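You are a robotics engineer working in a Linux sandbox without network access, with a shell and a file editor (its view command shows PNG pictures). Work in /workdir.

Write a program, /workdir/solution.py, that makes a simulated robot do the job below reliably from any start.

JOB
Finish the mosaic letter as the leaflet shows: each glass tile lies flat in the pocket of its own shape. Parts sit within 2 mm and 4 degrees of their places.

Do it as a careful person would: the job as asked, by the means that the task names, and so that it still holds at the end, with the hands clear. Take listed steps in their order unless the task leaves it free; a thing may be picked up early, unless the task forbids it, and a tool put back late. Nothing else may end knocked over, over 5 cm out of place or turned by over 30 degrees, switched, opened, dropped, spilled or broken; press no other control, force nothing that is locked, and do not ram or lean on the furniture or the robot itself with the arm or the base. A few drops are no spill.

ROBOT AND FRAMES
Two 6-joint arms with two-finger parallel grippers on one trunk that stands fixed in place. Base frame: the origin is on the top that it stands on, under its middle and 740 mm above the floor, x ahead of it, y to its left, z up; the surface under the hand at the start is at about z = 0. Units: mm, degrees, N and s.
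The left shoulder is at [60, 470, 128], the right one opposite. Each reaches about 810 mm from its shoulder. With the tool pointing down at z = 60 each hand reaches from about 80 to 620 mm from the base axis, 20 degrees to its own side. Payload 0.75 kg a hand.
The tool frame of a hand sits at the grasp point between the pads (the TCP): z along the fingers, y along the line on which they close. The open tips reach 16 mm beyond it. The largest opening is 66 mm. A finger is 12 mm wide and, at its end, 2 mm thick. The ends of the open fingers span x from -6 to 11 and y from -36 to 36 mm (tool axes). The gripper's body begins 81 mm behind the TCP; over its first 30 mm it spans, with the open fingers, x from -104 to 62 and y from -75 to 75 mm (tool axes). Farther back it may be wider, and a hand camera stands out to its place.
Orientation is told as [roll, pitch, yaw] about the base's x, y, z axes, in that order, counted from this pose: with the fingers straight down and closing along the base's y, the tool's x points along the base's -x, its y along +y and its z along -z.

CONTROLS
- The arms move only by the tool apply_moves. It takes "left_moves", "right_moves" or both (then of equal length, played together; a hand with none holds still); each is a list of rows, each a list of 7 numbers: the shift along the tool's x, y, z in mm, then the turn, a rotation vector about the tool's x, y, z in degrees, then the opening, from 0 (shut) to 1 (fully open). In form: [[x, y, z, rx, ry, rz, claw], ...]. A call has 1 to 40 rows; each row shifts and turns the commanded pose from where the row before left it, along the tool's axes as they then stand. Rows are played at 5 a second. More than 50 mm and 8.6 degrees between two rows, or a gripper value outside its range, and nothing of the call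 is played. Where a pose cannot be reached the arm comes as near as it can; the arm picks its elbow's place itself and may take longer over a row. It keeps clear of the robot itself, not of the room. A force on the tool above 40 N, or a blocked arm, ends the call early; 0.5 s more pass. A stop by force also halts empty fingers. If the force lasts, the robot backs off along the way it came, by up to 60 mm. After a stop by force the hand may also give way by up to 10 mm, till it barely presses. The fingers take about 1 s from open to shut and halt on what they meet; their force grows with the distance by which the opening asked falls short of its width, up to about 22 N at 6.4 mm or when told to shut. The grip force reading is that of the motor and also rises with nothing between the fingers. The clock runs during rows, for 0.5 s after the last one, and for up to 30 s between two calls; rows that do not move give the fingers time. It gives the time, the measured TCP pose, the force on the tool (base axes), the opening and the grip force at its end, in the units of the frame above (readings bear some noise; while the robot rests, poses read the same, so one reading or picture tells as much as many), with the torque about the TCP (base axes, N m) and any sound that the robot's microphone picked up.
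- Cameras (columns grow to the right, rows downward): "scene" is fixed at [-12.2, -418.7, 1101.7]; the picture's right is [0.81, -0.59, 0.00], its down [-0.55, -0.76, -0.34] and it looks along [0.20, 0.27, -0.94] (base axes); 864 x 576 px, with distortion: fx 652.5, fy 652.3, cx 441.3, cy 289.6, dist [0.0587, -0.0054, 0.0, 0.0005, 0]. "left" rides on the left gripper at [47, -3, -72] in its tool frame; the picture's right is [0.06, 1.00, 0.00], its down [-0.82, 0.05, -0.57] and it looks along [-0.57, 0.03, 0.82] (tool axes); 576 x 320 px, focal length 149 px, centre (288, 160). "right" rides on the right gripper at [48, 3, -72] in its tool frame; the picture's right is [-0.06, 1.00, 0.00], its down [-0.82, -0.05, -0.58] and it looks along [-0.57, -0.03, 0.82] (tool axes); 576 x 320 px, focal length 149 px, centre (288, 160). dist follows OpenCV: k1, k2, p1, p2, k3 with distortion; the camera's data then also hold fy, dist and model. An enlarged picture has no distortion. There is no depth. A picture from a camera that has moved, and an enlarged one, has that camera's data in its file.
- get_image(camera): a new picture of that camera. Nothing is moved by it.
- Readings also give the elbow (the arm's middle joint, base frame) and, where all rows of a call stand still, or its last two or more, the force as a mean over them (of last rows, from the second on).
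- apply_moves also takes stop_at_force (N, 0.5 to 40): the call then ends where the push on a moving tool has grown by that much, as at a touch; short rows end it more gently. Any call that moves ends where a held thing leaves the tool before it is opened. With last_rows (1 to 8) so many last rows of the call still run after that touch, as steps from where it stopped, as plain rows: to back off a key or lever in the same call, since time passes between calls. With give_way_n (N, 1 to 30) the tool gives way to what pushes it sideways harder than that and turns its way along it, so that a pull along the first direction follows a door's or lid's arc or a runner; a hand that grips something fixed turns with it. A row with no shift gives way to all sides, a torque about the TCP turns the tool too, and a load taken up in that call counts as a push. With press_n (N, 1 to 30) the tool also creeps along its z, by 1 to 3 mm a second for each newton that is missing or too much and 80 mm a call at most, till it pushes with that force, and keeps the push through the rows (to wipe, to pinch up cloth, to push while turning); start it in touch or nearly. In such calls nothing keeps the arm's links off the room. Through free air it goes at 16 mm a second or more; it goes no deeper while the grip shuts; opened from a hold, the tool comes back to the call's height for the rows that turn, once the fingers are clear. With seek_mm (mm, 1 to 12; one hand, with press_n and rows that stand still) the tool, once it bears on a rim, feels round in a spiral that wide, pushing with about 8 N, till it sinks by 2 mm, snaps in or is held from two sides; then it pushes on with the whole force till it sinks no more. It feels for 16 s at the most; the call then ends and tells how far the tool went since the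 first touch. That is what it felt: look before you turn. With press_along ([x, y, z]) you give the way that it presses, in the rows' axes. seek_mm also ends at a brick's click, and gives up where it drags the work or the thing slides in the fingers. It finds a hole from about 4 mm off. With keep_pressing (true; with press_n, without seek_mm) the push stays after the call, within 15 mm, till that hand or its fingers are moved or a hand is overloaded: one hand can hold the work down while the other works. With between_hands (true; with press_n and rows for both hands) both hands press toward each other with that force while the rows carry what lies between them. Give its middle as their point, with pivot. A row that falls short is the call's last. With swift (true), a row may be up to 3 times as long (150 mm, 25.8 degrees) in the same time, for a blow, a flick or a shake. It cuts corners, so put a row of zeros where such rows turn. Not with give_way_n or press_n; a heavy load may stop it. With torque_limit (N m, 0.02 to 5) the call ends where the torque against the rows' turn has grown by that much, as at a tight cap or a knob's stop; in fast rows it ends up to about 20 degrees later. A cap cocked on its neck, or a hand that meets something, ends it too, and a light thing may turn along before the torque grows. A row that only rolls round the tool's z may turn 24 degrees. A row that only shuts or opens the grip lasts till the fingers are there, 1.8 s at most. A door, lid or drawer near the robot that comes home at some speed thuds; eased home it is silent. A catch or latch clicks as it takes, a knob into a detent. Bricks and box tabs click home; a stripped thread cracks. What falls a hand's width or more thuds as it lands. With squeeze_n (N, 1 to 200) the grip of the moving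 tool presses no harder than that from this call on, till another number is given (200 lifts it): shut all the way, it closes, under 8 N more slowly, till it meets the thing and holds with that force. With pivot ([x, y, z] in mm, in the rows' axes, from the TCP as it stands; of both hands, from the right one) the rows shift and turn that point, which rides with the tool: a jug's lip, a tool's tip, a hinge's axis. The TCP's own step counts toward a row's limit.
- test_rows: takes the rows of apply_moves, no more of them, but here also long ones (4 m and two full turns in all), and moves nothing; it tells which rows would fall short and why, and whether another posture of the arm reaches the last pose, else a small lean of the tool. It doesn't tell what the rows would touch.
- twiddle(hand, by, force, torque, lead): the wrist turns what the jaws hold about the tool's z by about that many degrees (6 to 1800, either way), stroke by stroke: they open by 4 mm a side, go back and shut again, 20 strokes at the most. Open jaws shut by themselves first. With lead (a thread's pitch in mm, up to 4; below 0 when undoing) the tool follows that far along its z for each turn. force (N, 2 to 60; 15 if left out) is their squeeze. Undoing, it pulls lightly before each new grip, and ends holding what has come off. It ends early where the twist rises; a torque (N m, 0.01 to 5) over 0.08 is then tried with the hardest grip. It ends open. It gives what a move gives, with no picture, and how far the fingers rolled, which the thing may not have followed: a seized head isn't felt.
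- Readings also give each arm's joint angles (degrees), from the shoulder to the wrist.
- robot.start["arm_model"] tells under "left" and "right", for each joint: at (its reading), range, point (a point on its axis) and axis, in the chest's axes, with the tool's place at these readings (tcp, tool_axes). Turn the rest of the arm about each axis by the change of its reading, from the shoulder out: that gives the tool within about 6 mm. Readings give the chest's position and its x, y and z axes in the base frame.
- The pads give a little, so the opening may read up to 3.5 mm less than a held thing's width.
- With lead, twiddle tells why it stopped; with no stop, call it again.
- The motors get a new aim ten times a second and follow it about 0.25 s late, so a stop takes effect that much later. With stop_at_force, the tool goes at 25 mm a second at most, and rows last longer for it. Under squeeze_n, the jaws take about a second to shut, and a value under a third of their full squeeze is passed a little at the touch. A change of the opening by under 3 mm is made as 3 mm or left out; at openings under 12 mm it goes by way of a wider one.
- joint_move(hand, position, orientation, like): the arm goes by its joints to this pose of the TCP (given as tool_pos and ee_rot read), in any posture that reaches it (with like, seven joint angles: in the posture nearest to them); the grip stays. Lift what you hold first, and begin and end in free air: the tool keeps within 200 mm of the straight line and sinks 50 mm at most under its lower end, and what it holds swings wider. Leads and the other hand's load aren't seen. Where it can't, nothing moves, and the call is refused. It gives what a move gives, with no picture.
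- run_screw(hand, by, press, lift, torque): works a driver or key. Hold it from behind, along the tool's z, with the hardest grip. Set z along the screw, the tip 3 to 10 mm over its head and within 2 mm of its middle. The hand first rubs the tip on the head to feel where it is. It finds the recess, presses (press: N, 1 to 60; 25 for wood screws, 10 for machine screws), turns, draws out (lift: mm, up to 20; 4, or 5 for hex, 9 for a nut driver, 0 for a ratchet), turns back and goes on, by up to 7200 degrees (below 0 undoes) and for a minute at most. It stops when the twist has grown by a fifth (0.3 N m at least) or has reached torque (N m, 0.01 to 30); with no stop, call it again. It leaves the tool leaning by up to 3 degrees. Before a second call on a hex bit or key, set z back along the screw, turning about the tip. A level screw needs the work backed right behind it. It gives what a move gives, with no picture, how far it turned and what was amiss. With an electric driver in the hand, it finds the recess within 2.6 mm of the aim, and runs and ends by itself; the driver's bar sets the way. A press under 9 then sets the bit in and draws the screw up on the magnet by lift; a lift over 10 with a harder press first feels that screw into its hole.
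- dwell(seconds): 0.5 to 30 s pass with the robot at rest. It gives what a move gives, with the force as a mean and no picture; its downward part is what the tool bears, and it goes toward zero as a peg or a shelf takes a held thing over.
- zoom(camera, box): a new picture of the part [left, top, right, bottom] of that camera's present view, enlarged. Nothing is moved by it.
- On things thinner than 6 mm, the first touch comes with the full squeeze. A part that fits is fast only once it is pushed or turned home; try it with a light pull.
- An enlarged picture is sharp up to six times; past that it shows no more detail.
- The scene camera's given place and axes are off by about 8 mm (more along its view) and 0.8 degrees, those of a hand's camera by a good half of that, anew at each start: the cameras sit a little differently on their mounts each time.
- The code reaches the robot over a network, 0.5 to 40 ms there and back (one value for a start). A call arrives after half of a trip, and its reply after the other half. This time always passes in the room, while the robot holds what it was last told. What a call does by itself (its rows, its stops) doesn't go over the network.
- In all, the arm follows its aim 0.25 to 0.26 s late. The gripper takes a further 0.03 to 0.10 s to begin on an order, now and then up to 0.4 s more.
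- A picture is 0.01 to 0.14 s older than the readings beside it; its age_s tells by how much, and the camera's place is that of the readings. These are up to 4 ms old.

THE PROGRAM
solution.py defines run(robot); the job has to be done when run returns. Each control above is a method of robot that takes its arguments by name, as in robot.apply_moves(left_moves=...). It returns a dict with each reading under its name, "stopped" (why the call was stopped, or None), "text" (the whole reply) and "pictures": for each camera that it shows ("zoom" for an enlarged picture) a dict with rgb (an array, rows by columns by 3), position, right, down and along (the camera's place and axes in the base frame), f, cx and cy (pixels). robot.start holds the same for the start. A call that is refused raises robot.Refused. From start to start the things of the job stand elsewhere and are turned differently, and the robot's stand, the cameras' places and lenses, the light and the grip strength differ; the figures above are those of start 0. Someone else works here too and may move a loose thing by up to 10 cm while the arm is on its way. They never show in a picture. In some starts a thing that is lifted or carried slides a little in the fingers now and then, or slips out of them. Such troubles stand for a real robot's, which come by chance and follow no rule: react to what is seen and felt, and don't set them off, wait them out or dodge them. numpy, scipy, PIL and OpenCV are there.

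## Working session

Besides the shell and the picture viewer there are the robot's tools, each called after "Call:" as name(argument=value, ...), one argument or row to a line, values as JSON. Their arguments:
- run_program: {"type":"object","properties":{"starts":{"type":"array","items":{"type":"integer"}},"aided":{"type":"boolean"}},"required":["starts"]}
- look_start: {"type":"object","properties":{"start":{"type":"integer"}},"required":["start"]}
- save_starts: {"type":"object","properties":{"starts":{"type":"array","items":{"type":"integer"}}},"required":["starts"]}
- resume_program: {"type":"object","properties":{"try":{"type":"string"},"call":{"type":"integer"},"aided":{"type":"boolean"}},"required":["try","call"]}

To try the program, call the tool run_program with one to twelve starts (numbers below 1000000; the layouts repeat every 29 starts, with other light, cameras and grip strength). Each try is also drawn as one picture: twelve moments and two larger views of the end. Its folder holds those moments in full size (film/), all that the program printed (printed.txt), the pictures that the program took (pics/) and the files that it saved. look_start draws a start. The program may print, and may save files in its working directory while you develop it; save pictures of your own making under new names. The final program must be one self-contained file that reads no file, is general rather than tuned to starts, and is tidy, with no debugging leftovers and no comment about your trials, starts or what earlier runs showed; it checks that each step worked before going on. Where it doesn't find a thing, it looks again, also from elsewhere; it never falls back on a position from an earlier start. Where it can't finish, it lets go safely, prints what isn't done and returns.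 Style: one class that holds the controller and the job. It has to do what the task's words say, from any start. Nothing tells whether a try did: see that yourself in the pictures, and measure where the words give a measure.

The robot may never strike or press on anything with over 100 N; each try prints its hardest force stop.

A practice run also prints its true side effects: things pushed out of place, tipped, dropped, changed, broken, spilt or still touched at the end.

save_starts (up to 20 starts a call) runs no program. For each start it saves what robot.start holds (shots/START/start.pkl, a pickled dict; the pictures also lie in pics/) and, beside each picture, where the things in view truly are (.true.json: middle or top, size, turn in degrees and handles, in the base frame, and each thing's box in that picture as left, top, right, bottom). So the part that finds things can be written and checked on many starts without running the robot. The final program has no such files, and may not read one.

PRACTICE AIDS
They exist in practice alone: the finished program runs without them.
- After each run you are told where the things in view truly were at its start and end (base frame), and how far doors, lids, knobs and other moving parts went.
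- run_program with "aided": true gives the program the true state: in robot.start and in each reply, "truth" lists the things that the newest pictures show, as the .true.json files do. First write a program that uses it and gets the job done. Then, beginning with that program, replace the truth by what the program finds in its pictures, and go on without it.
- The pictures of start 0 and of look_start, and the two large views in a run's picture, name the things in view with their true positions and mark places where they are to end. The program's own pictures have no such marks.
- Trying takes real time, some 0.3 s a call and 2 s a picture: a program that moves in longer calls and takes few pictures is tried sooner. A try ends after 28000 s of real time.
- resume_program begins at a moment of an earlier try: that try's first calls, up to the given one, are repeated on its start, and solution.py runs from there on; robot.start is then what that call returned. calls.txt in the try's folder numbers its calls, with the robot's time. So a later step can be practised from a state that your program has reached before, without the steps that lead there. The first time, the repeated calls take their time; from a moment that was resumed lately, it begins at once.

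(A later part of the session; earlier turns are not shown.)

Call:
run_program(
  starts=[5,11,20,26],
  aided=true,
)

```text
start 5: the program ran to its end; ended at 1239 s after 900 calls; force stops 0; side effects: none; picture: runs/027_start5/film.png
truly, at the start (base frame, mm): glass tile middle [433.0, -305.0, 7.0], turned 101.0 degrees; glass tile middle [334.0, 289.0, 7.0], turned -73.0 degrees; glass tile middle [226.0, -418.0, 7.0], turned 20.0 degrees; glass tile middle [62.0, 289.0, 7.0], turned 174.0 degrees; glass tile middle [-23.0, -177.0, 7.0], turned 17.0 degrees; glass tile middle [159.0, 191.0, 7.0], turned -103.0 degrees; glass tile middle [292.0, -337.0, 7.0], turned -11.0 degrees; glass tile middle [228.0, -212.0, 7.0], turned 21.0 degrees; glass tile middle [219.0, 433.0, 7.0], turned 36.0 degrees; glass tile middle [74.0, 127.0, 7.0], turned 31.0 degrees; glass tile middle [281.0, 217.0, 7.0], turned -155.0 degrees; glass tile middle [323.0, -162.0, 7.0], turned -22.0 degrees; leaflet middle [497.0, 11.0, 133.0], turned -91.0 degrees; mosaic letter blank middle [252.0, 40.0, 16.0], turned -90.0 degrees
truly, at the end (base frame, mm): glass tile middle [330.0, 124.0, 33.0], turned -90.0 degrees; glass tile middle [296.0, 124.0, 33.0], turned -90.0 degrees; glass tile middle [259.0, 124.0, 33.0], turned -90.0 degrees; glass tile middle [218.0, 119.0, 33.0], turned -90.0 degrees; glass tile middle [191.0, 96.0, 33.0], turned -90.0 degrees; glass tile middle [174.0, 68.0, 33.0], turned -90.0 degrees; glass tile middle [172.0, 34.0, 33.0], turned -90.0 degrees; glass tile middle [181.0, -9.0, 33.0], turned -90.0 degrees; glass tile middle [219.0, -34.0, 33.0], turned -90.0 degrees; glass tile middle [267.0, -44.0, 33.0], turned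 -90.0 degrees; glass tile middle [305.0, -44.0, 33.0], turned -90.0 degrees; glass tile middle [336.0, -45.0, 33.0], turned -90.0 degrees; masking tape middle [550.0, -530.0, 13.0], turned -40.0 degrees
dropped on purpose; looking again
dropped on purpose; looking again
dropped on purpose; looking again
the left arm stopped in row 10 (left hand): the held thing left the tool; the commanded pose is now the measured one; looking again
the left arm stopped in row 6 (left hand): the held thing left the tool; the commanded pose is now the measured one; looking again
dropped on purpose; looking again
the fingers missed tile 5; looking again
dropped on purpose; looking again
the right arm stopped in row 4 (right hand): the held thing left the tool; the commanded pose is now the measured one; looking again
dropped on purpose; looking again
dropped on purpose; looking again
the right arm stopped in row 6 (right hand): the held thing left the tool; the commanded pose is now the measured one; looking again
dropped on purpose; looking again
dropped on purpose; looking again
dropped on purpose; looking again
the fingers do not get down beside tile 11; looking again
dropped on purpose; looking again
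All twelve tiles lie flat in their pockets.

start 11: the program ran to its end; ended at 1357 s after 1014 calls; force stops 0; side effects: none; picture: runs/027_start11/film.png
truly, at the start (base frame, mm): glass tile middle [204.0, -338.0, 7.0], turned -175.0 degrees; glass tile middle [71.0, 299.0, 7.0], turned 161.0 degrees; glass tile middle [413.0, -365.0, 7.0], turned -175.0 degrees; glass tile middle [221.0, 295.0, 7.0], turned 132.0 degrees; glass tile middle [255.0, -465.0, 7.0], turned 121.0 degrees; glass tile middle [227.0, 151.0, 7.0], turned 60.0 degrees; glass tile middle [228.0, -264.0, 7.0], turned -105.0 degrees; glass tile middle [362.0, -249.0, 7.0], turned 109.0 degrees; glass tile middle [349.0, 118.0, 7.0], turned -85.0 degrees; glass tile middle [105.0, 216.0, 7.0], turned 60.0 degrees; glass tile middle [441.0, 199.0, 7.0], turned 75.0 degrees; glass tile middle [350.0, -530.0, 7.0], turned -108.0 degrees; mosaic letter blank middle [252.0, -60.0, 16.0], turned -90.0 degrees; leaflet middle [538.0, -82.0, 133.0], turned -90.0 degrees
truly, at the end (base frame, mm): glass tile middle [330.0, 22.0, 33.0], turned -91.0 degrees; glass tile middle [296.0, 22.0, 33.0], turned -91.0 degrees; glass tile middle [258.0, 24.0, 33.0], turned -91.0 degrees; glass tile middle [218.0, 19.0, 33.0], turned -91.0 degrees; glass tile middle [190.0, -5.0, 33.0], turned -91.0 degrees; glass tile middle [173.0, -32.0, 33.0], turned -91.0 degrees; glass tile middle [171.0, -65.0, 33.0], turned -91.0 degrees; glass tile middle [180.0, -110.0, 33.0], turned -91.0 degrees; glass tile middle [216.0, -135.0, 33.0], turned -91.0 degrees; glass tile middle [265.0, -145.0, 33.0], turned -91.0 degrees; glass tile middle [302.0, -145.0, 33.0], turned -91.0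 degrees; glass tile middle [335.0, -146.0, 35.0], turned -92.0 degrees; glue bottle middle [550.0, 510.0, 88.0], turned -80.0 degrees; masking tape middle [550.0, -630.0, 13.0], turned -40.0 degrees; mosaic letter blank middle [251.0, -60.0, 16.0], turned -91.0 degrees
dropped on purpose; looking again
dropped on purpose; looking again
dropped on purpose; looking again
dropped on purpose; looking again
dropped on purpose; looking again
dropped on purpose; looking again
dropped on purpose; looking again
dropped on purpose; looking again
dropped on purpose; looking again
dropped on purpose; looking again
dropped on purpose; looking again
dropped on purpose; looking again
tile 5 does not lie flat in its pocket; looking again
pocket 5 is not seen; looking again
the right arm stopped in row 8 (right hand): the held thing left the tool; the commanded pose is now the measured one; looking again
pocket 5 is not seen; looking again
pocket 5 is not seen; looking again
pocket 5 is not seen; looking again
All twelve tiles lie flat in their pockets.

start 20: the program ran to its end; ended at 1390 s after 969 calls; force stops 0; side effects: none; picture: runs/027_start20/film.png
truly, at the start (base frame, mm): glass tile middle [302.0, -365.0, 7.0], turned 27.0 degrees; glass tile middle [288.0, 532.0, 7.0], turned -79.0 degrees; glass tile middle [311.0, -229.0, 7.0], turned 176.0 degrees; glass tile middle [75.0, 235.0, 7.0], turned -166.0 degrees; glass tile middle [399.0, -129.0, 7.0], turned -103.0 degrees; glass tile middle [344.0, 250.0, 7.0], turned 161.0 degrees; glass tile middle [124.0, -212.0, 7.0], turned -177.0 degrees; glass tile middle [199.0, -161.0, 7.0], turned -177.0 degrees; glass tile middle [248.0, 283.0, 7.0], turned 155.0 degrees; glass tile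 middle [139.0, 309.0, 7.0], turned 19.0 degrees; glass tile middle [385.0, -264.0, 7.0], turned -18.0 degrees; mosaic letter blank middle [302.0, 90.0, 16.0], turned -90.0 degrees; leaflet middle [569.0, 119.0, 133.0], turned -92.0 degrees
truly, at the end (base frame, mm): glass tile middle [380.0, 172.0, 33.0], turned -90.0 degrees; glass tile middle [346.0, 174.0, 33.0], turned -90.0 degrees; glass tile middle [309.0, 173.0, 33.0], turned -90.0 degrees; glass tile middle [269.0, 168.0, 33.0], turned -90.0 degrees; glass tile middle [241.0, 145.0, 33.0], turned -90.0 degrees; glass tile middle [225.0, 116.0, 33.0], turned -90.0 degrees; glass tile middle [223.0, 84.0, 33.0], turned -90.0 degrees; glass tile middle [233.0, 38.0, 33.0], turned -90.0 degrees; glass tile middle [269.0, 14.0, 33.0], turned -90.0 degrees; glass tile middle [318.0, 6.0, 33.0], turned -91.0 degrees; glass tile middle [356.0, 5.0, 33.0], turned -91.0 degrees; glass tile middle [386.0, 4.0, 33.0], turned -90.0 degrees; masking tape middle [600.0, -480.0, 13.0], turned -40.0 degrees; glue bottle middle [600.0, 660.0, 88.0], turned -80.0 degrees; mosaic letter blank middle [303.0, 89.0, 16.0], turned -90.0 degrees; leaflet middle [569.0, 119.0, 133.0], turned -92.0 degrees
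dropped on purpose; looking again
the fingers do not get down beside tile 1; looking again
the fingers do not get down beside tile 1; looking again
the fingers do not get down beside tile 1; looking again
dropped on purpose; looking again
dropped on purpose; looking again
dropped on purpose; looking again
dropped on purpose; looking again
dropped on purpose; looking again
tile 6 is not where it was; looking again
dropped on purpose; looking again
dropped on purpose; looking again
dropped on purpose; looking again
dropped on purpose; looking again
dropped on purpose; looking again
the fingers do not get down beside tile 11; looking again
the fingers do not get down beside tile 11; looking again
the fingers do not get down beside tile 11; looking again
the fingers do not get down beside tile 11; looking again
dropped on purpose; looking again
All twelve tiles lie flat in their pockets.

start 26: the program ran to its end; ended at 1159 s after 920 calls; force stops 0; side effects: none; picture: runs/027_start26/film.png
truly, at the start (base frame, mm): glass tile middle [103.0, -239.0, 7.0], turned -164.0 degrees; glass tile middle [355.0, 297.0, 7.0], turned -94.0 degrees; glass tile middle [241.0, -212.0, 7.0], turned -3.0 degrees; glass tile middle [357.0, 378.0, 7.0], turned 118.0 degrees; glass tile middle [286.0, -285.0, 7.0], turned -24.0 degrees; glass tile middle [207.0, 377.0, 7.0], turned -80.0 degrees; glass tile middle [359.0, -224.0, 7.0], turned -98.0 degrees; glass tile middle [146.0, -356.0, 7.0], turned 135.0 degrees; glass tile middle [344.0, 164.0, 7.0], turned 15.0 degrees; glass tile middle [124.0, 221.0, 7.0], turned 51.0 degrees; glass tile middle [130.0, 52.0, 7.0], turned 111.0 degrees; glass tile middle [100.0, -141.0, 7.0], turned 127.0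 degrees; mosaic letter blank middle [302.0, -10.0, 16.0], turned -90.0 degrees; leaflet middle [556.0, 58.0, 133.0], turned -95.0 degrees
truly, at the end (base frame, mm): glass tile middle [381.0, 72.0, 33.0], turned -92.0 degrees; glass tile middle [346.0, 73.0, 33.0], turned -91.0 degrees; glass tile middle [308.0, 73.0, 33.0], turned -91.0 degrees; glass tile middle [268.0, 69.0, 33.0], turned -91.0 degrees; glass tile middle [240.0, 45.0, 33.0], turned -91.0 degrees; glass tile middle [224.0, 19.0, 33.0], turned -91.0 degrees; glass tile middle [221.0, -14.0, 33.0], turned -90.0 degrees; glass tile middle [230.0, -60.0, 33.0], turned -92.0 degrees; glass tile middle [266.0, -85.0, 33.0], turned -91.0 degrees; glass tile middle [315.0, -95.0, 33.0], turned -91.0 degrees; glass tile middle [352.0, -96.0, 33.0], turned -91.0 degrees; glass tile middle [383.0, -97.0, 33.0], turned -91.0 degrees; glue bottle middle [600.0, 560.0, 88.0], turned -80.0 degrees; masking tape middle [600.0, -580.0, 13.0], turned -40.0 degrees
dropped on purpose; looking again
dropped on purpose; looking again
dropped on purpose; looking again
dropped on purpose; looking again
dropped on purpose; looking again
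the fingers do not get down beside tile 6; looking again
the left arm stopped in row 1 (left hand): the held thing left the tool; the commanded pose is now the measured one; looking again
dropped on purpose; looking again
dropped on purpose; looking again
dropped on purpose; looking again
dropped on purpose; looking again
the right arm stopped in row 8 (right hand): the held thing left the tool; the commanded pose is now the measured one; looking again
dropped on purpose; looking again
dropped on purpose; looking again
the fingers do not get down beside tile 12; looking again
All twelve tiles lie flat in their pockets.
```

```bash
cd /workdir; awk "/DROPTEST 11 /{f=1} f" runs/027_start11/log.txt | grep -v "glimpse\|route n" | cut -c1-130 | head -150
```

```text
1017 DROPTEST 11 [397 -319 101] blank frame [152 -253 101]
1019 TROUBLE dropped on purpose
1019 RECOVER 11 [397 -318 101]
1021   search [397 -318]
1023   spot #185-185 close 11:1.00(413,-317) 1s
1023 PLAN 11 orange [413 -317 0] right lean 0 stage 0 tilt 0 cost 0.0  (0s; real 1215)
1028    fit #186 orange s1.00 n94 z 0.3 tilt 0.0 d [0.5 0.3 0.3 0.0 0.0 -0.1]
1029    steer [1.1 -0.3 -6.6 0.2 -0.0 -0.8] -> 1 True 0.6 [-0.9 -0.4 -0.4 0.1 0.0 -0.3]
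1031    steer [2.1 -0.3 1.2 -0.1 -0.1 0.2] -> 1 True 0.6 [-0.2 -0.7 -0.6 -0.1 0.2 0.2]
1033    fit #187 orange s0.95 n63 z -0.9 tilt 0.0 d [0.1 1.2 -0.9 0.0 -0.0 -0.1]
1033    load True [-0.7 -0.4 1.3 -0.1 -0.3 -0.1] open 39.3/40.5 seen 0.73
1036    fit #188 orange s0.86 n79 z 46.8 tilt 0.9 d [0.1 -0.2 -0.1 0.0 0.9 0.5]
1036    fit #188 orange s0.94 n86 z 47.9 tilt 2.3 d [0.2 -0.4 1.0 0.0 2.4 0.1]
1036    load True [-0.4 -0.2 1.4 -0.1 -1.2 -0.5] open 39.3/40.5 seen 0.71
1036    fit #188 pocket s0.99 n80 z 0.5 tilt 0.0 d [-1.0 0.1 0.5 -0.0 0.0 -1.0]
1038    steer [-4.0 0.1 -1.3 0.4 -0.9 -1.2] -> 1 True 0.5 [0.1 -0.9 -1.7 0.0 0.2 -0.2]
1045    steer [3.6 -0.1 3.8 0.1 -0.6 0.3] -> 7 True 1.2 [-0.2 0.4 0.5 0.2 0.6 -0.1]
1047    LOWER [0.8 -0.1 1.8 -0.2 -0.6 0.1] F [-5.1, -8.4, 6.2]
1049    fit #189 pocket s1.00 n92 z 0.2 tilt 0.0 d [-1.7 -0.1 0.2 -0.0 0.0 -0.9]
1049    fit #189 orange s0.49 n44 z 27.2 tilt 0.0 d [-0.5 -0.0 0.0 -0.0 -0.0 -0.1]
1049    fit #189 orange s1.00 n90 z 28.3 tilt 11.0 d [2.2 -0.5 1.1 -0.6 -11.0 -0.4]
1049    SEATED 11 False s1.00 z -2.5..4.0 xy 2.0 
1054    fit #190 pocket s0.98 n120 z -0.0 tilt 0.1 d [-1.2 -0.0 -0.0 0.0 -0.1 -1.0]
1054    fit #190 orange s0.57 n51 z 27.0 tilt 0.1 d [0.7 -0.4 0.0 0.0 0.0 -0.4]
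1054    fit #190 orange s0.99 n89 z 29.1 tilt 0.5 d [0.3 0.1 2.1 0.0 -0.4 -0.1]
1054    SEATED 11 False s0.99 z 2.0..2.3 xy 1.1 
1056    fit #191 pocket s1.00 n153 z -0.1 tilt 0.0 d [-1.7 0.0 -0.1 -0.0 0.0 -1.0]
1056    fit #191 orange s0.83 n75 z 26.9 tilt 0.0 d [0.7 -0.4 0.0 0.0 0.0 -0.2]
1056    fit #191 orange s0.89 n80 z 27.6 tilt 1.8 d [0.3 0.2 0.7 1.3 -1.3 -0.3]
1056    SEATED 11 True s0.89 z -0.1..1.5 xy 1.1 
1060    fit #192 pocket s1.00 n102 z -0.6 tilt 0.1 d [-0.9 1.4 -0.6 0.0 -0.0 -1.1]
1060    fit #192 green s0.55 n58 z 26.5 tilt 0.1 d [-0.3 -0.7 -0.0 0.0 0.0 -0.0]
1060    fit #192 green s1.00 n105 z 24.7 tilt 0.4 d [-0.2 0.3 -1.8 0.3 0.3 0.1]
1060    SEATED 0 True s1.00 z -2.0..-1.6 xy 0.4 
1063    fit #193 pocket s1.00 n111 z -0.2 tilt 0.0 d [-1.6 0.6 -0.2 0.0 -0.0 -0.9]
1063    fit #193 yellow s0.72 n68 z 26.8 tilt 0.0 d [-0.1 -0.5 -0.0 0.0 0.0 -0.1]
1063    fit #193 yellow s1.00 n94 z 25.8 tilt 0.1 d [0.1 -0.1 -1.0 -0.2 0.1 0.3]
1063    SEATED 1 True s1.00 z -1.1..-1.0 xy 0.7 
1064    fit #194 pocket s0.99 n126 z -0.2 tilt 0.1 d [-1.5 0.6 -0.2 0.0 0.1 -1.0]
1064    fit #194 blue s1.00 n82 z 26.8 tilt 0.1 d [-0.6 0.1 -0.0 -0.0 -0.0 -0.1]
1064    fit #194 blue s1.00 n82 z 26.2 tilt 0.1 d [0.1 0.0 -0.6 -0.1 -0.1 -0.1]
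1064    SEATED 2 True s1.00 z -0.7..-0.5 xy 0.7 
1066    fit #195 pocket s0.99 n102 z 0.2 tilt 0.0 d [-1.7 0.2 0.2 -0.0 0.0 -0.9]
1066    fit #195 white s1.00 n98 z 27.2 tilt 0.0 d [-0.2 0.5 -0.0 -0.0 0.0 -0.2]
1066    fit #195 white s1.00 n98 z 26.7 tilt 0.5 d [0.1 0.0 -0.5 0.0 -0.6 -0.1]
1066    SEATED 3 True s1.00 z -0.8..-0.3 xy 0.6 
1067    fit #196 pocket s1.00 n82 z -0.3 tilt 0.0 d [-1.5 0.3 -0.3 0.0 0.0 -1.0]
1067    fit #196 orange s0.44 n38 z 26.7 tilt 0.0 d [1.2 2.2 0.0 -0.0 0.0 0.4]
1067    fit #196 orange s0.90 n77 z 30.2 tilt 0.8 d [-0.3 0.2 3.5 -0.7 -0.4 0.9]
1067    SEATED 4 False s0.90 z 3.2..3.9 xy 2.8 
1070    fit #197 pocket s1.00 n63 z -0.3 tilt 0.2 d [-1.7 0.0 -0.3 -0.1 0.2 -0.6]
1070    fit #197 orange s0.65 n56 z 26.8 tilt 0.2 d [1.7 2.6 0.0 -0.0 0.0 0.4]
1070    fit #197 orange s0.66 n57 z 27.5 tilt 1.2 d [-0.3 0.1 0.7 -1.1 0.1 0.4]
1070    fit #197 any orange s0.98 n84 z 30.6 tilt 14.3 d [3.7 4.2 3.8 8.1 -12.0 0.9]
1070    SEATED 4 False s0.98 z 0.1..7.9 xy 4.5 
1070 TROUBLE tile 5 does not lie flat in its pocket
1070 RECOVER 4 [172 21 76]
1072   search [193 -6]
1075   spot #199-199 FALLEN 4:1.00(195,-1,31,t14) 5s
1075 PLAN 4 orange [195 -1 31] right lean 14 stage 0 tilt 14 cost 0.3 -> [85 -105] (6s; real 1281)
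1082    fit #200 any orange s1.00 n130 z 29.6 tilt 13.6 d [0.3 -0.0 -2.0 -0.6 0.7 -0.6]
1085    steer [1.6 1.3 -7.6 -0.5 0.6 -0.6] -> 2 True 0.3 [0.4 0.2 1.6 0.0 -0.2 -0.0]
1087    steer [1.0 0.4 1.0 0.1 0.1 -0.4] -> 0 True 1.0 
1088    fit #201 orange s0.94 n64 z 30.3 tilt 13.5 d [0.4 0.5 -1.0 -0.0 0.0 -1.9]
1088    load True [-2.2 -0.0 -0.7 -0.2 -0.0 2.3] open 41.2/42.2 seen 0.79
1091    fit #202 orange s0.88 n80 z 24.1 tilt 1.0 d [-0.1 0.2 -2.2 0.7 -0.6 1.2]
1091    load True [-2.2 0.1 1.5 -0.1 -1.0 1.0] open 41.2/42.2 seen 0.78
1093    steer [0.4 -0.3 -0.8 -0.1 0.2 -0.3] -> 0 True 0.3 
1094    lower [-0.6 -1.1 -0.2 -0.6 -0.2 0.3] F [1.0, -5.6, 6.4]
1096 PLAN 4 orange [84 -106 0] right lean 0 stage 0 tilt 0 cost 0.3  (1s; real 1299)
1098    fit #203 orange s1.00 n86 z 0.4 tilt 0.0 d [-0.7 -1.1 0.4 0.0 -0.0 -0.0]
1099    steer [-0.5 -2.5 -11.3 -0.5 -0.0 -0.1] -> 1 True 0.9 [-1.1 -0.4 1.0 0.1 -0.0 -0.1]
1100    steer [-0.6 -0.0 -0.9 0.1 -0.1 -0.2] -> 0 True 0.9 
1102    fit #204 orange s0.98 n66 z -0.8 tilt 0.0 d [0.5 0.9 -0.8 -0.0 -0.0 0.1]
1102    load True [-1.2 0.2 1.1 -0.0 0.0 -0.1] open 41.2/42.2 seen 0.77
1105    fit #205 orange s1.00 n64 z 45.4 tilt 0.7 d [0.0 -0.0 -0.3 -0.0 0.0 0.1]
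1105    load True [-1.2 0.1 1.4 -0.0 0.0 -0.2] open 41.2/42.2 seen 0.74
1105    fit #205 pocket s1.00 n26 z -0.1 tilt 0.1 d [-1.7 0.2 -0.1 -0.0 0.1 -1.0]
1105 TROUBLE pocket 5 is not seen
1105 RECOVER 4 [187 -14 54]
1111    fit #206 orange s1.00 n66 z 27.4 tilt 0.1 d [-0.1 -0.1 0.2 -0.1 0.1 -0.0]
1111    load True [-1.1 0.1 1.1 -0.0 0.2 -0.2] open 41.2/42.2 seen 0.77
1112    steer [0.2 1.2 -0.9 -0.1 0.3 -0.5] -> 0 True 0.6 
1114    lower [-0.2 -2.8 -0.8 -0.6 -0.2 0.5] F [0.1, -1.2, 4.5]
1116   search [70 -138]
1119   spot #208-208 close 4:0.95(69,-138) 1s
1119 PLAN 4 orange [69 -138 0] right lean 12 stage 0 tilt 0 cost 0.3  (1s; real 1327)
1122    fit #209 orange s1.00 n87 z -0.5 tilt 0.0 d [0.2 0.1 -0.5 0.0 -0.0 -0.3]
1123    steer [0.7 0.6 -8.2 -0.2 -0.0 -0.7] -> 1 True 0.4 [-0.2 -1.0 -2.5 0.0 0.2 -0.1]
1125    steer [-0.9 -0.3 -0.4 0.2 0.1 -0.5] -> 0 True 0.9 
1126    fit #210 orange s1.00 n75 z -0.7 tilt 0.1 d [0.4 0.4 -0.7 0.0 0.1 0.2]
1126    load True [-0.0 -0.0 0.2 -0.1 -0.1 0.0] open 41.2/42.2 seen 0.76
1130 TROUBLE the right arm stopped in row 8 (right hand): the held thing left the tool; the commanded pose is now the measured one
1130 RECOVER 4 [189 -14 56]
1132   search [189 -14]
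1134   spot #212-212 close 4:0.85(67,-6) 1s
1134   spot #213-214 FALLEN 4:0.67(285,16,51,t174) 4:0.91(68,-8,-1,t5) 12s
1134 PLAN 4 orange [68 -8 -1] right lean 20 stage 0 tilt 5 cost 0.4 -> [85 -120] (4s; real 1357)
1148    fit #215 any orange s0.84 n74 z 0.8 tilt 4.3 d [0.5 -1.6 2.4 -2.2 -6.0 0.3]
1148    fit #215 perched orange s0.84 n72 z -0.5 tilt 0.5 d [-0.3 1.4 1.0 0.1 -0.6 -147.0]
1153    steer [-0.4 2.1 -4.7 -1.5 6.4 -0.4] -> 2 True 0.2 [-0.0 -0.1 -0.2 -0.1 -0.2 -0.2]
1157    steer [1.6 0.6 0.2 0.1 -0.1 -0.3] -> 3 True 0.8 [0.8 0.0 0.5 0.1 0.1 0.4]
1158    fit #216 orange s0.76 n48 z 0.6 tilt 5.1 d [0.6 0.4 -0.2 0.6 -0.6 -1.9]
1158    fit #216 orange s0.79 n49 z 2.0 tilt 11.8 d [1.5 -0.4 1.2 -7.0 -6.9 -0.8]
1158    load True [-1.0 -0.2 0.1 0.1 0.0 1.6] open 27.4/28.2 seen 0.72
1162    fit #217 orange s0.95 n59 z 27.9 tilt 0.7 d [-0.2 0.2 0.8 -0.2 0.3 0.8]
1162    load True [-0.9 -0.3 -0.7 0.1 -0.0 0.7] open 27.4/28.2 seen 0.72
1163    steer [-1.1 0.4 0.8 0.0 0.0 -0.2] -> 0 True 0.5 
1165    lower [0.8 -0.9 0.9 -0.4 0.3 -0.1] F [0.1, -5.9, 9.5]
1167 PLAN 4 orange [86 -121 0] right lean 0 stage 0 tilt 0 cost 0.3  (1s; real 1384)
1171    fit #218 orange s1.00 n105 z -0.3 tilt 0.0 d [-0.1 0.4 -0.3 -0.0 0.0 0.0]
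1172    steer [-1.7 0.8 -7.9 0.0 0.2 0.1] -> 1 True 0.3 [0.2 -0.2 0.1 0.2 0.3 0.1]
1174    steer [0.5 0.6 -1.0 -0.1 0.1 0.1] -> 1 True 0.7 [-0.1 -0.3 0.7 -0.2 0.1 0.1]
1176    fit #219 orange s1.00 n84 z -0.7 tilt 0.1 d [0.5 0.6 -0.7 0.0 -0.1 -0.0]
1176    load True [-1.1 0.1 -0.2 0.1 -0.2 -0.1] open 41.2/42.2 seen 0.76
1182    fit #220 orange s1.00 n65 z 46.0 tilt 0.3 d [0.1 0.1 -0.6 -0.1 0.1 -0.0]
1182    load True [-1.2 0.1 0.4 0.1 -0.1 -0.0] open 41.2/42.2 seen 0.76
1182    fit #220 pocket s0.90 n27 z -0.8 tilt 0.2 d [-1.8 -0.2 -0.8 -0.1 0.1 -1.0]
1182 TROUBLE pocket 5 is not seen
1182 RECOVER 4 [189 -13 54]
1187    fit #221 orange s1.00 n65 z 29.2 tilt 0.2 d [-0.2 -0.1 0.3 -0.1 0.1 -0.0]
1187    load True [-1.0 0.1 0.1 0.1 0.0 -0.0] open 41.2/42.2 seen 0.76
1189    steer [0.3 1.1 -2.4 -0.1 0.2 -0.4] -> 0 True 1.0 
1190    lower [-0.4 -3.8 -0.4 -1.1 -0.1 0.5] F [0.4, -3.1, 5.8]
1192   search [70 -154]
1195   spot #223-223 close 4:0.90(68,-154) 1s
1195   spot #224-224 FALLEN 4:1.00(68,-152,-2,t6) 3s
1204 PLAN 4 orange [68 -152 -2] left lean 18 stage 0 tilt 6 cost 0.4 -> [40 -150] (8s; real 1430)
1209    fit #225 any orange s1.00 n99 z -0.2 tilt 0.3 d [1.7 -1.5 1.9 -3.2 -5.6 -0.2]
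1211    steer [-0.7 -4.4 -2.9 -6.0 -2.8 -0.4] -> 2 True 0.5 [0.1 -0.2 3.0 0.1 -0.2 0.2]
1214    steer [0.4 -0.0 1.1 -0.0 0.0 0.2] -> 2 True 0.6 [-0.2 -0.3 0.6 0.1 0.2 -0.3]
1215    fit #226 orange s1.00 n65 z 0.0 tilt 0.3 d [0.6 -0.3 0.0 0.2 -0.2 -0.7]
1215    load True [-1.3 0.2 0.2 0.2 -0.0 1.2] open 27.4/28.2 seen 0.60
1218    fit #227 orange s1.00 n50 z 22.4 tilt 1.5 d [-0.2 0.0 0.1 0.1 0.4 0.4]
1218    load True [-1.2 0.1 -0.0 0.2 0.3 0.8] open 27.4/28.2 seen 0.58
1219    steer [-0.1 -0.8 1.3 -0.4 -0.2 -0.3] -> 0 True 0.5 
1220    lower [0.2 0.6 -0.1 0.1 0.2 0.2] F [0.3, 11.2, 3.8]
1223 PLAN 4 orange [40 -149 0] right lean 12 stage 0 tilt 0 cost 0.3  (0s; real 1453)
1234    fit #228 orange s1.00 n86 z 0.1 tilt 0.0 d [-1.3 1.2 0.1 -0.0 0.0 -0.3]
1235    steer [-1.1 3.1 -8.1 -0.1 -0.0 -0.2] -> 1 True 0.6 [-0.6 0.6 -0.4 -0.1 0.2 -0.2]
1240    steer [-0.9 1.5 -0.3 -0.0 0.3 -0.0] -> 3 True 1.0 [0.1 -1.0 0.1 -0.2 -0.0 0.1]
1241    fit #229 orange s1.00 n75 z -0.2 tilt 0.1 d [0.4 0.5 -0.2 -0.0 0.1 -0.0]
1241    load True [-0.4 -0.3 -0.9 0.4 0.0 0.4] open 41.0/42.2 seen 0.74
1245    fit #230 orange s0.11 n7 z 44.0 tilt 0.3 d [-0.3 -0.3 0.3 0.0 -0.1 -0.2]
1245    fit #230 orange s0.98 n72 z 43.2 tilt 2.7 d [-2.6 -3.3 -0.5 2.2 -2.1 -0.6]
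1245    load True [-4.7 -0.1 0.9 0.4 3.0 1.0] open 41.0/42.2 seen 0.73
1245    fit #230 pocket s0.85 n53 z -0.2 tilt 0.2 d [-1.3 0.2 -0.2 0.2 -0.1 -0.9]
1247    steer [3.6 5.6 1.6 -1.6 2.0 -0.4] -> 1 True 0.9 [0.7 1.2 3.5 0.1 -0.5 -0.5]
1255    steer [0.3 0.6 2.5 0.5 -0.4 -0.1] -> 8 True 1.4 [-0.3 -0.6 -0.9 0.2 -0.1 -0.1]
1256    LOWER [-0.3 0.4 2.6 -0.4 0.3 0.1] F [-2.2, -7.3, 1.4]
```

View /workdir/runs/027_start11/film.png

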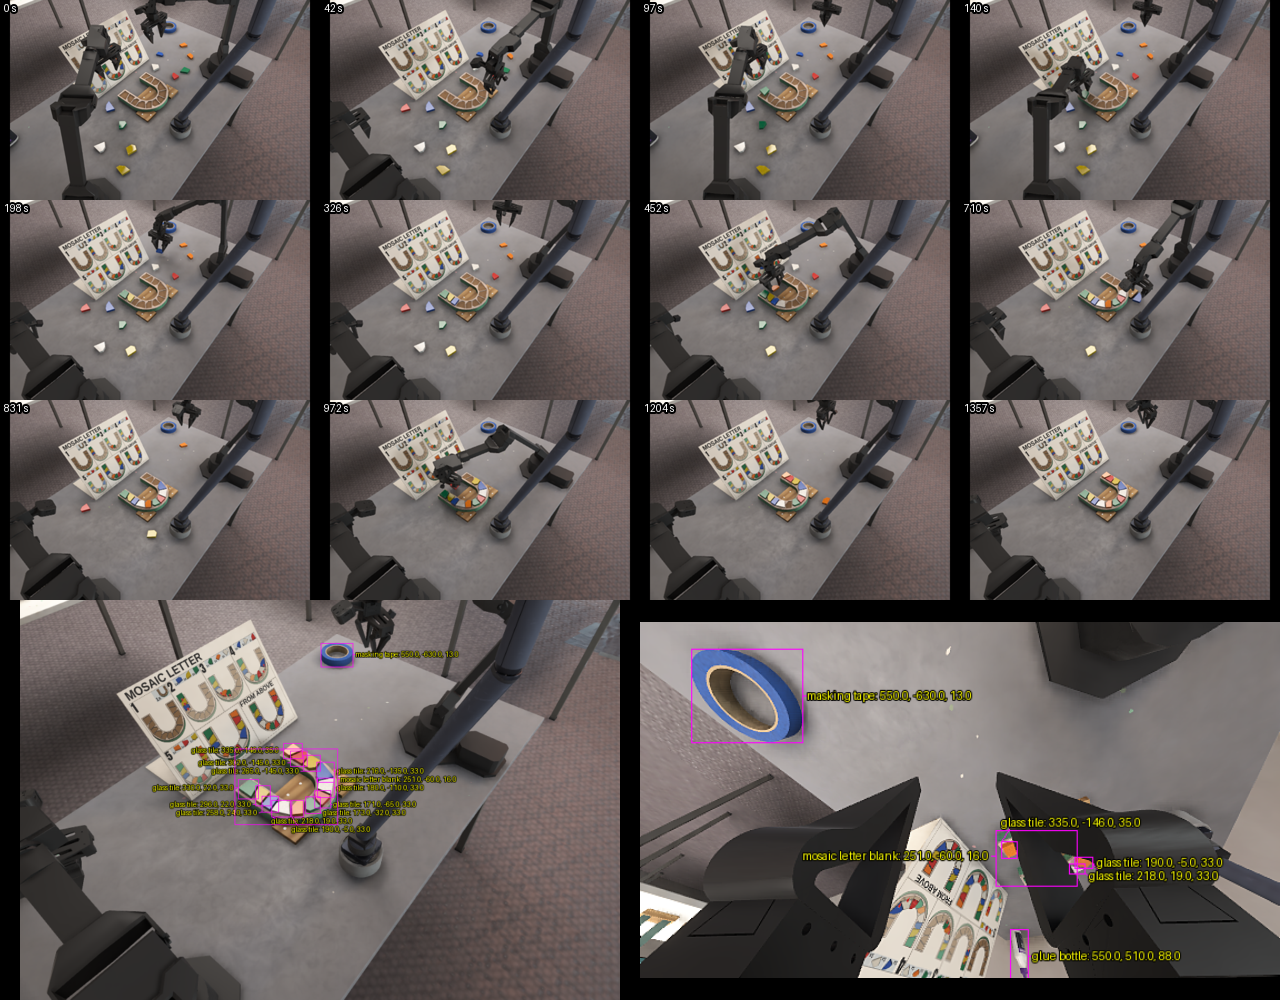

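```bash
cd /workdir && wc -l src/*.py && cat src/a_head.py
```

```text
  335 src/a_head.py
  473 src/b_see.py
  415 src/c_move.py
  189 src/d_plan.py
  333 src/e_job.py
    4 src/z_run.py
 1749 total
"""Lay the twelve glass tiles of the mosaic letter U into their pockets.

The scene camera finds the blank, the leaflet and the tiles.  Each arm is then
calibrated with its hand camera, on its own fingertips and on the blank.  Tile
by tile, in the leaflet's order, a hand takes the tile by its inner and outer
edge, measures how it sits in the fingers and steers it into its pocket by
sight.  A tile that no arm can both reach and lay is first set down on a free
spot and taken anew; one that has fallen is looked for and, if need be, turned
face up again.

Lengths are in mm, angles in radians unless named otherwise; poses are 4 x 4
matrices.  A hand's "grip" frame has the tool's axes and lies midway between
the ends of its fingers.
"""
import contextlib
import itertools
from types import SimpleNamespace

import cv2
import numpy as np
from scipy.optimize import least_squares
from scipy.spatial.transform import Rotation

DEG = np.pi / 180

# The kit.  The blank's frame lies on the table under its middle, with x toward
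# the tips of the U.  The pockets are listed in the order of the leaflet's steps.
POCKETS = (
    ((101.43, 62.97), (101.44, 105.02), (54.22, 104.99), (70.00, 62.96)),
    ((66.86, 62.94), (56.27, 90.64), (37.96, 105.00), (21.74, 104.96), (29.22, 62.86)),
    ((14.36, 62.93), (23.53, 77.62), (18.64, 104.89), (-10.55, 103.93), (-1.06, 62.75)),
    ((-7.45, 77.04), (-13.52, 103.31), (-60.01, 83.46), (-29.62, 53.44), (-15.12, 58.49)),
    ((-53.10, 27.71), (-41.31, 41.34), (-42.95, 62.44), (-62.55, 81.76), (-81.81, 61.67)),
    ((-54.75, 25.03), (-74.10, 47.90), (-88.71, 45.58), (-100.36, 16.75), (-59.54, 6.46)),
    ((-56.96, -18.84), (-58.44, -6.56), (-74.61, 7.24), (-100.77, 13.81), (-98.56, -25.76)),
    ((-65.21, -79.22), (-41.23, -44.83), (-55.96, -21.74), (-97.59, -28.56)),
    ((-1.30, -104.17), (-7.88, -76.31), (-23.65, -54.58), (-39.31, -46.22), (-63.13, -81.21)),
    ((37.38, -105.05), (28.95, -62.96), (6.57, -62.17), (-4.84, -76.07), (1.89, -104.86)),
    ((75.51, -62.93), (32.06, -62.97), (37.47, -90.09), (50.30, -104.84), (63.01, -104.90)),
    ((101.69, -104.78), (101.70, -62.94), (78.36, -62.97), (66.25, -105.05)),
)
COLOURS = ("green", "yellow", "blue", "white", "orange", "green",
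           "red", "white", "blue", "yellow", "red", "orange")
# Tiles that are their own mirror image, so that either face may be up.
REVERSIBLE = (7,)
HUES = {"red": (0.82, -0.41, -0.41), "orange": (0.72, -0.03, -0.69), "yellow": (0.49, 0.32, -0.81),
        "green": (-0.73, 0.68, 0.05), "blue": (-0.58, -0.21, 0.79)}
RIM_HEIGHT, POCKET_DEPTH, POCKET_PLAY = 31.0, 4.0, 0.7
TILE_HEIGHT, TILE_ROUNDING, GLINT_WIDTH = 13.0, 1.0, 1.4
BEND_X, BEND_INNER, BEND_OUTER, TIPS_X = 2.94, 54.92, 111.0, 108.06
JIG_BLOCKS = (((-113, 55), (-36, 122)), ((-113, -127), (-35, -60)), ((-55, -55), (29, 55)))
JIG_HEIGHT = 15.0
# The leaflet's frame lies on the middle of its front foot, with x to its back.
LEAFLET_WIDTH, LEAFLET_DEPTH, LEAFLET_TOP = 420.0, 193.0, (149.0, 265.0)
# The bench, in the blank's frame: a wall bounds it on the left, and its far corners are kept for supplies.
WALL_Y, SUPPLIES, SUPPLIES_HEIGHT = 710.0, ((240.0, 510.0), (400.0, 710.0)), 190.0

# The robot.
FINGERTIPS = (3.3, 0.0, 16.0)
FULL_OPENING = 66.0
TOOL_DOWN = np.diag([-1.0, 1.0, -1.0])
# Balls (x, y, z, radius) that cover the gripper's body, in the grip frame.
GRIPPER_BODY = np.array(
    [(-3, y, -112, 25) for y in (-54, -27, 0, 27, 54)]
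    + [(-3, y, -85, 22) for y in (-42, 42)]
    + [(-45, 0, -135, 22), (-82, 0, -135, 29), (-92, 0, -124, 20)]
    + [(45, 0, -92, 16), (-3, 0, -160, 36), (-3, 0, -216, 40)], float)
# Balls that cover the camera mast, in the base frame.
MAST = np.array([(0, 0, z, 52) for z in (5, 30)] + [(0, 0, z, 44) for z in (55, 75)]
                + [(-0.27 * (z - 90), 0, z, 21) for z in range(100, 460, 15)], float)
# Cylinders (radius, height) that cover an arm's foot.
ARM_FOOT = ((102.0, 6.0), (66.0, 72.0), (36.0, 150.0))
# The upper arm's length, and the half width and half thickness of its top.
UPPER_ARM = (300.0, 35.0, 30.0)
# How far a joint's aim must lead it before it moves, backward and forward.
FRICTION_LEAD = np.radians([[-0.12, -2.0, -0.9, -0.15, -0.1, -0.15], [0.12, 0.0, 0.0, 0.15, 0.3, 0.15]])
# How much more or less that may be learnt to be; beyond that, the hand is taken to press on something.
LEAD_PLAY = np.radians([[0.6, 1.7, 1.2, 0.8, 0.7, 1.0], [0.6, 0.8, 1.0, 0.6, 0.7, 1.2]])
JOINT_SCATTER = np.radians([0.05, 0.08, 0.1, 0.1, 0.15, 0.1])

WORK_AREA = ((-110.0, -720.0), (690.0, 720.0))
# Places for the hand cameras to search, ahead of the blank and to its left.
SEARCH_GRID = ((-220, -30, 160), (-470, -280, -95, 95, 280, 470))
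PARK = (290.0, 450.0, 200.0)
# Hand poses from which the blank is seen: short of its middle, aside, height and turn in degrees.
CALIBRATION_VIEWS = ((90, 0, 200, 0), (80, 110, 110, -70), (-10, 0, 130, 160), (80, -110, 110, 70), (220, 0, 90, 0),
                     (140, 60, 150, -30), (140, -60, 150, 30), (50, 0, 110, -100), (160, 0, 180, 0))
# Leans of a hand that looks or drags, in the arm's plane and out of it, in degrees.
LEANS = ((0, 0), (-15, 0), (15, 0), (-30, 0), (30, 0), (-45, 0), (0, 25), (0, -25), (0, 45), (0, -45), (-30, 35), (-30, -35))
# The middle of what a hand camera sees beside the fingers, in the grip's axes.
LINE_OF_SIGHT = np.array([-0.12, 0.0, 0.99])
GRIP_HEIGHT, HOVER = 7.2, 26.0
# How far a carried tile is expected to stray in the fingers, along and about the grip's axes.
CARRIED = (1.0, 0.3, 1.0, 0.003, 0.01, 0.02)
# How far a leaning tile may be from level, across and along the line of sight.
LEANING = (3, 3, 10, 0.5, 0.5, 0.25)
MOST_LEAN = 51 * DEG
MOST_TURNS = 30


class Trouble(Exception):
    """A step did not work out; the job goes on from a new look at things."""


def rigid(position=(0.0, 0.0, 0.0), rotvec=(0.0, 0.0, 0.0), axes=None):
    """The pose with this position, turned by a rotation vector or given by its axes."""
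    pose = np.eye(4)
    pose[:3, 3] = position
    if axes is None:
        pose[:3, :3] = cv2.Rodrigues(np.array(rotvec, float))[0]
    else:
        u, _, v = np.linalg.svd(axes)
        pose[:3, :3] = u @ v
    return pose


def twist(six):
    return rigid(six[:3], six[3:6])


def untwist(pose):
    return np.r_[pose[:3, 3], Rotation.from_matrix(pose[:3, :3]).as_rotvec()]


def inverse(pose):
    return np.linalg.inv(pose)


def moved(pose, points):
    return np.asarray(points, float) @ pose[:3, :3].T + pose[:3, 3]


def raised(pose, height):
    return rigid((0, 0, height)) @ pose


def flat_pose(x, y, z, yaw):
    return rigid((x, y, z), (0, 0, yaw))


def hand_pose(x, y, z, yaw):
    """Fingers straight down, the hand camera facing the way of yaw."""
    return flat_pose(x, y, z, yaw) @ rigid(axes=TOOL_DOWN)


def yaw_of(pose):
    return np.arctan2(pose[1, 0], pose[0, 0])


def tilt_of(pose):
    return np.arccos(np.clip(pose[2, 2], -1, 1))


def lean_of(grip):
    return np.pi - tilt_of(grip)


def offset(goal, pose):
    """Shift and turn that bring pose to goal, in the outer frame's axes."""
    return np.r_[goal[:3, 3] - pose[:3, 3], Rotation.from_matrix(goal[:3, :3] @ pose[:3, :3].T).as_rotvec()]


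def apart(pose, others):
    """Whether a tile in this pose is another one than those in the other poses."""
    return all(np.linalg.norm(middle_of(pose) - middle_of(other)) >= 22 for other in others)


def middle_of(pose):
    return moved(pose, (0, 0, TILE_HEIGHT / 2))


def face_on(view, pose):
    """Whether a picture shows a tile in this pose by one of its faces, not edge on."""
    return abs(unit(view.pose[:3, 3] - middle_of(pose)) @ pose[:3, 2]) > 0.42


TILE_MIDDLE = rigid((0, 0, TILE_HEIGHT / 2))


def row(before, after, claw):
    """The row of apply_moves that leads from one tool pose to another."""
    step = untwist(inverse(before) @ after)
    return [*step[:3].tolist(), *np.degrees(step[3:]).tolist(), claw]


def wrapped(angle):
    return (angle + np.pi) % (2 * np.pi) - np.pi


def unit(vectors):
    return vectors / np.maximum(np.linalg.norm(vectors, axis=-1, keepdims=True), 1e-9)


def at_height(points, z):
    points = np.asarray(points, float)
    return np.concatenate([points, np.broadcast_to(z, points.shape[:-1])[..., None]], axis=-1)


def side_normals(polygon):
    along = unit(np.roll(polygon, -1, axis=0) - polygon)
    return np.c_[along[:, 1], -along[:, 0]]


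def inset(polygon, by):
    normals = side_normals(polygon)
    reach = (normals * polygon).sum(axis=1) - by
    return np.array([np.linalg.solve(normals[[i - 1, i]], reach[[i - 1, i]]) for i in range(len(polygon))])


def centroid(polygon):
    moments = cv2.moments(polygon.astype(np.float32))
    return np.array([moments["m10"], moments["m01"]]) / moments["m00"]


def outline(polygon, z, step=2.0, margin=1.5):
    """Samples along a counter-clockwise polygon: rows of point, tangent and outward direction."""
    rows = []
    for a, b, normal in zip(polygon, np.roll(polygon, -1, axis=0), side_normals(polygon)):
        length = np.linalg.norm(b - a)
        spots = np.linspace(margin, length - margin, max(2, int(length / step))) if length > 3 * margin \
            else [length / 2]
        rows += [[(*(a + (b - a) * s / length), z), (*((b - a) / length), 0), (*normal, 0)] for s in spots]
    return np.array(rows)


def all_edges(polygon, step):
    """Samples along all edges of a tile: their points, and the normals of the two faces that meet at each."""
    normals, up = at_height(side_normals(polygon), 0), np.array([0, 0, 1.0])
    rows = [(point + z * up, normal, way * up) for point, _, normal in outline(polygon, 0.0, step, 2.5)
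            for z, way in ((0, -1), (TILE_HEIGHT, 1))]
    rows += [((*corner, z), normals[i - 1], normals[i]) for i, corner in enumerate(polygon)
             for z in np.linspace(2.5, TILE_HEIGHT - 2.5, max(2, int(TILE_HEIGHT / step)))]
    points, first, second = np.transpose(rows, (1, 0, 2))
    return points - 0.3 * TILE_ROUNDING * unit(first + second), first, second


def visible_edges(edges, eyes, inner):
    """Rows as from outline for each eye, of the silhouette or else of the edges that show within it.

    The outward direction is the shorter the more an edge is foreshortened, and zero where it is not seen.
    """
    points, first, second = edges
    sight = unit(eyes[..., None, :] - points)
    a, b = (np.einsum("...ij,ij->...i", sight, normals)[..., None] for normals in (first, second))
    shown = np.minimum(a, b) > 0.15 if inner else a * b < 0
    outward = (a * second - b * first) * np.where(a > b, 1, -1) * shown
    return np.stack(np.broadcast_arrays(points, unit(np.cross(first, second)), outward), axis=-2)


def prism(polygon, low, high):
    return np.vstack([at_height(polygon, low), at_height(polygon, high)])


def prism_distance(points, polygon, height):
    """About how far points lie outside a convex prism that stands on z = 0."""
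    normals = side_normals(polygon)
    aside = (points[..., :2] @ normals.T - (normals * polygon).sum(axis=1)).max(axis=-1)
    return corner_distance(aside, points[..., 2] - height)


def corner_distance(a, b):
    return np.where((a > 0) & (b > 0), np.hypot(a, b), np.maximum(a, b))


def rectangle(low, high):
    return np.array([low, (high[0], low[1]), high, (low[0], high[1])], float)


def letter_shape():
    """The outline of the U, counter-clockwise."""
    turn = np.linspace(90 * DEG, 270 * DEG, 46)
    arc = np.c_[np.cos(turn), np.sin(turn)]
    return np.vstack([[(TIPS_X, BEND_OUTER)], arc * BEND_OUTER + (BEND_X, 0),
                      [(TIPS_X, -BEND_OUTER), (TIPS_X, -BEND_INNER)],
                      arc[::-1] * BEND_INNER + (BEND_X, 0), [(TIPS_X, BEND_INNER)]])


def finger_corners(opening, side, depths):
    """Corners of a finger's cross sections at these distances from its end, in the grip frame."""
    return np.array([(x, side * (opening / 2 + y), -d) for d in depths
                     for x in (5.0 + 0.197 * d, -5.0 - 0.355 * d)
                     for y in (-0.09 + 0.1 * d, 1.59 + 0.454 * d)])


def finger_edges(opening):
    """The outline of both fingers' ends as the hand camera sees it; rows as from outline."""
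    rows = []
    for side in (1, -1):
        ends, backs = finger_corners(opening, side, (0, 22)).reshape(2, 4, 3)
        for a, b, outward in ((ends[1], backs[1], (0, side, 0)), (ends[0], ends[2], (0, -side, 0)),
                              (ends[2], backs[2], (0, -side, 0))):
            rows += [(a + share * (b - a), unit(b - a), outward) for share in np.linspace(0.1, 0.9, 12)]
    return np.array(rows)


def disc(radius):
    return cv2.getStructuringElement(cv2.MORPH_ELLIPSE, (1 + 2 * round(radius),) * 2)


def project(view, points):
    """Pixel positions of points given in the camera's frame."""
    return points[..., :2] / np.maximum(points[..., 2:], 1e-3) * view.f + view.centre


def pixels(view, points):
    return project(view, moved(inverse(view.pose), points))


def sample(image, where):
    """The image at these pixel positions; NaN outside it."""
    grid = np.clip(where - 0.5, -1e4, 1e4).reshape(where.shape[0], -1, 2).astype(np.float32)
    values = cv2.remap(image, grid, None, cv2.INTER_LINEAR, borderMode=cv2.BORDER_CONSTANT,
                       borderValue=(np.nan,) * 3)
    return values.reshape(where.shape[:-1] + image.shape[2:])


class Mosaic:
    """The controller and the job."""

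    def __init__(self, robot):
        self.robot = robot
        self.reading = robot.start
        self.random = np.random.default_rng(0)
        self.arms = [self.make_arm(name) for name in ("left", "right")]
        self.scene = self.make_view(robot.start["pictures"]["scene"])
        self.pockets = [np.array(pocket, float) for pocket in POCKETS]
        self.shapes = [inset(pocket, POCKET_PLAY) - centroid(pocket) for pocket in self.pockets]
        self.seats = [rigid((*centroid(pocket), RIM_HEIGHT - POCKET_DEPTH)) for pocket in self.pockets]
        self.blank = None
        self.leaflet = None
        self.loose = {}
        self.laid = set()
        self.last_known = {}
        self.turns = [0] * len(POCKETS)
```

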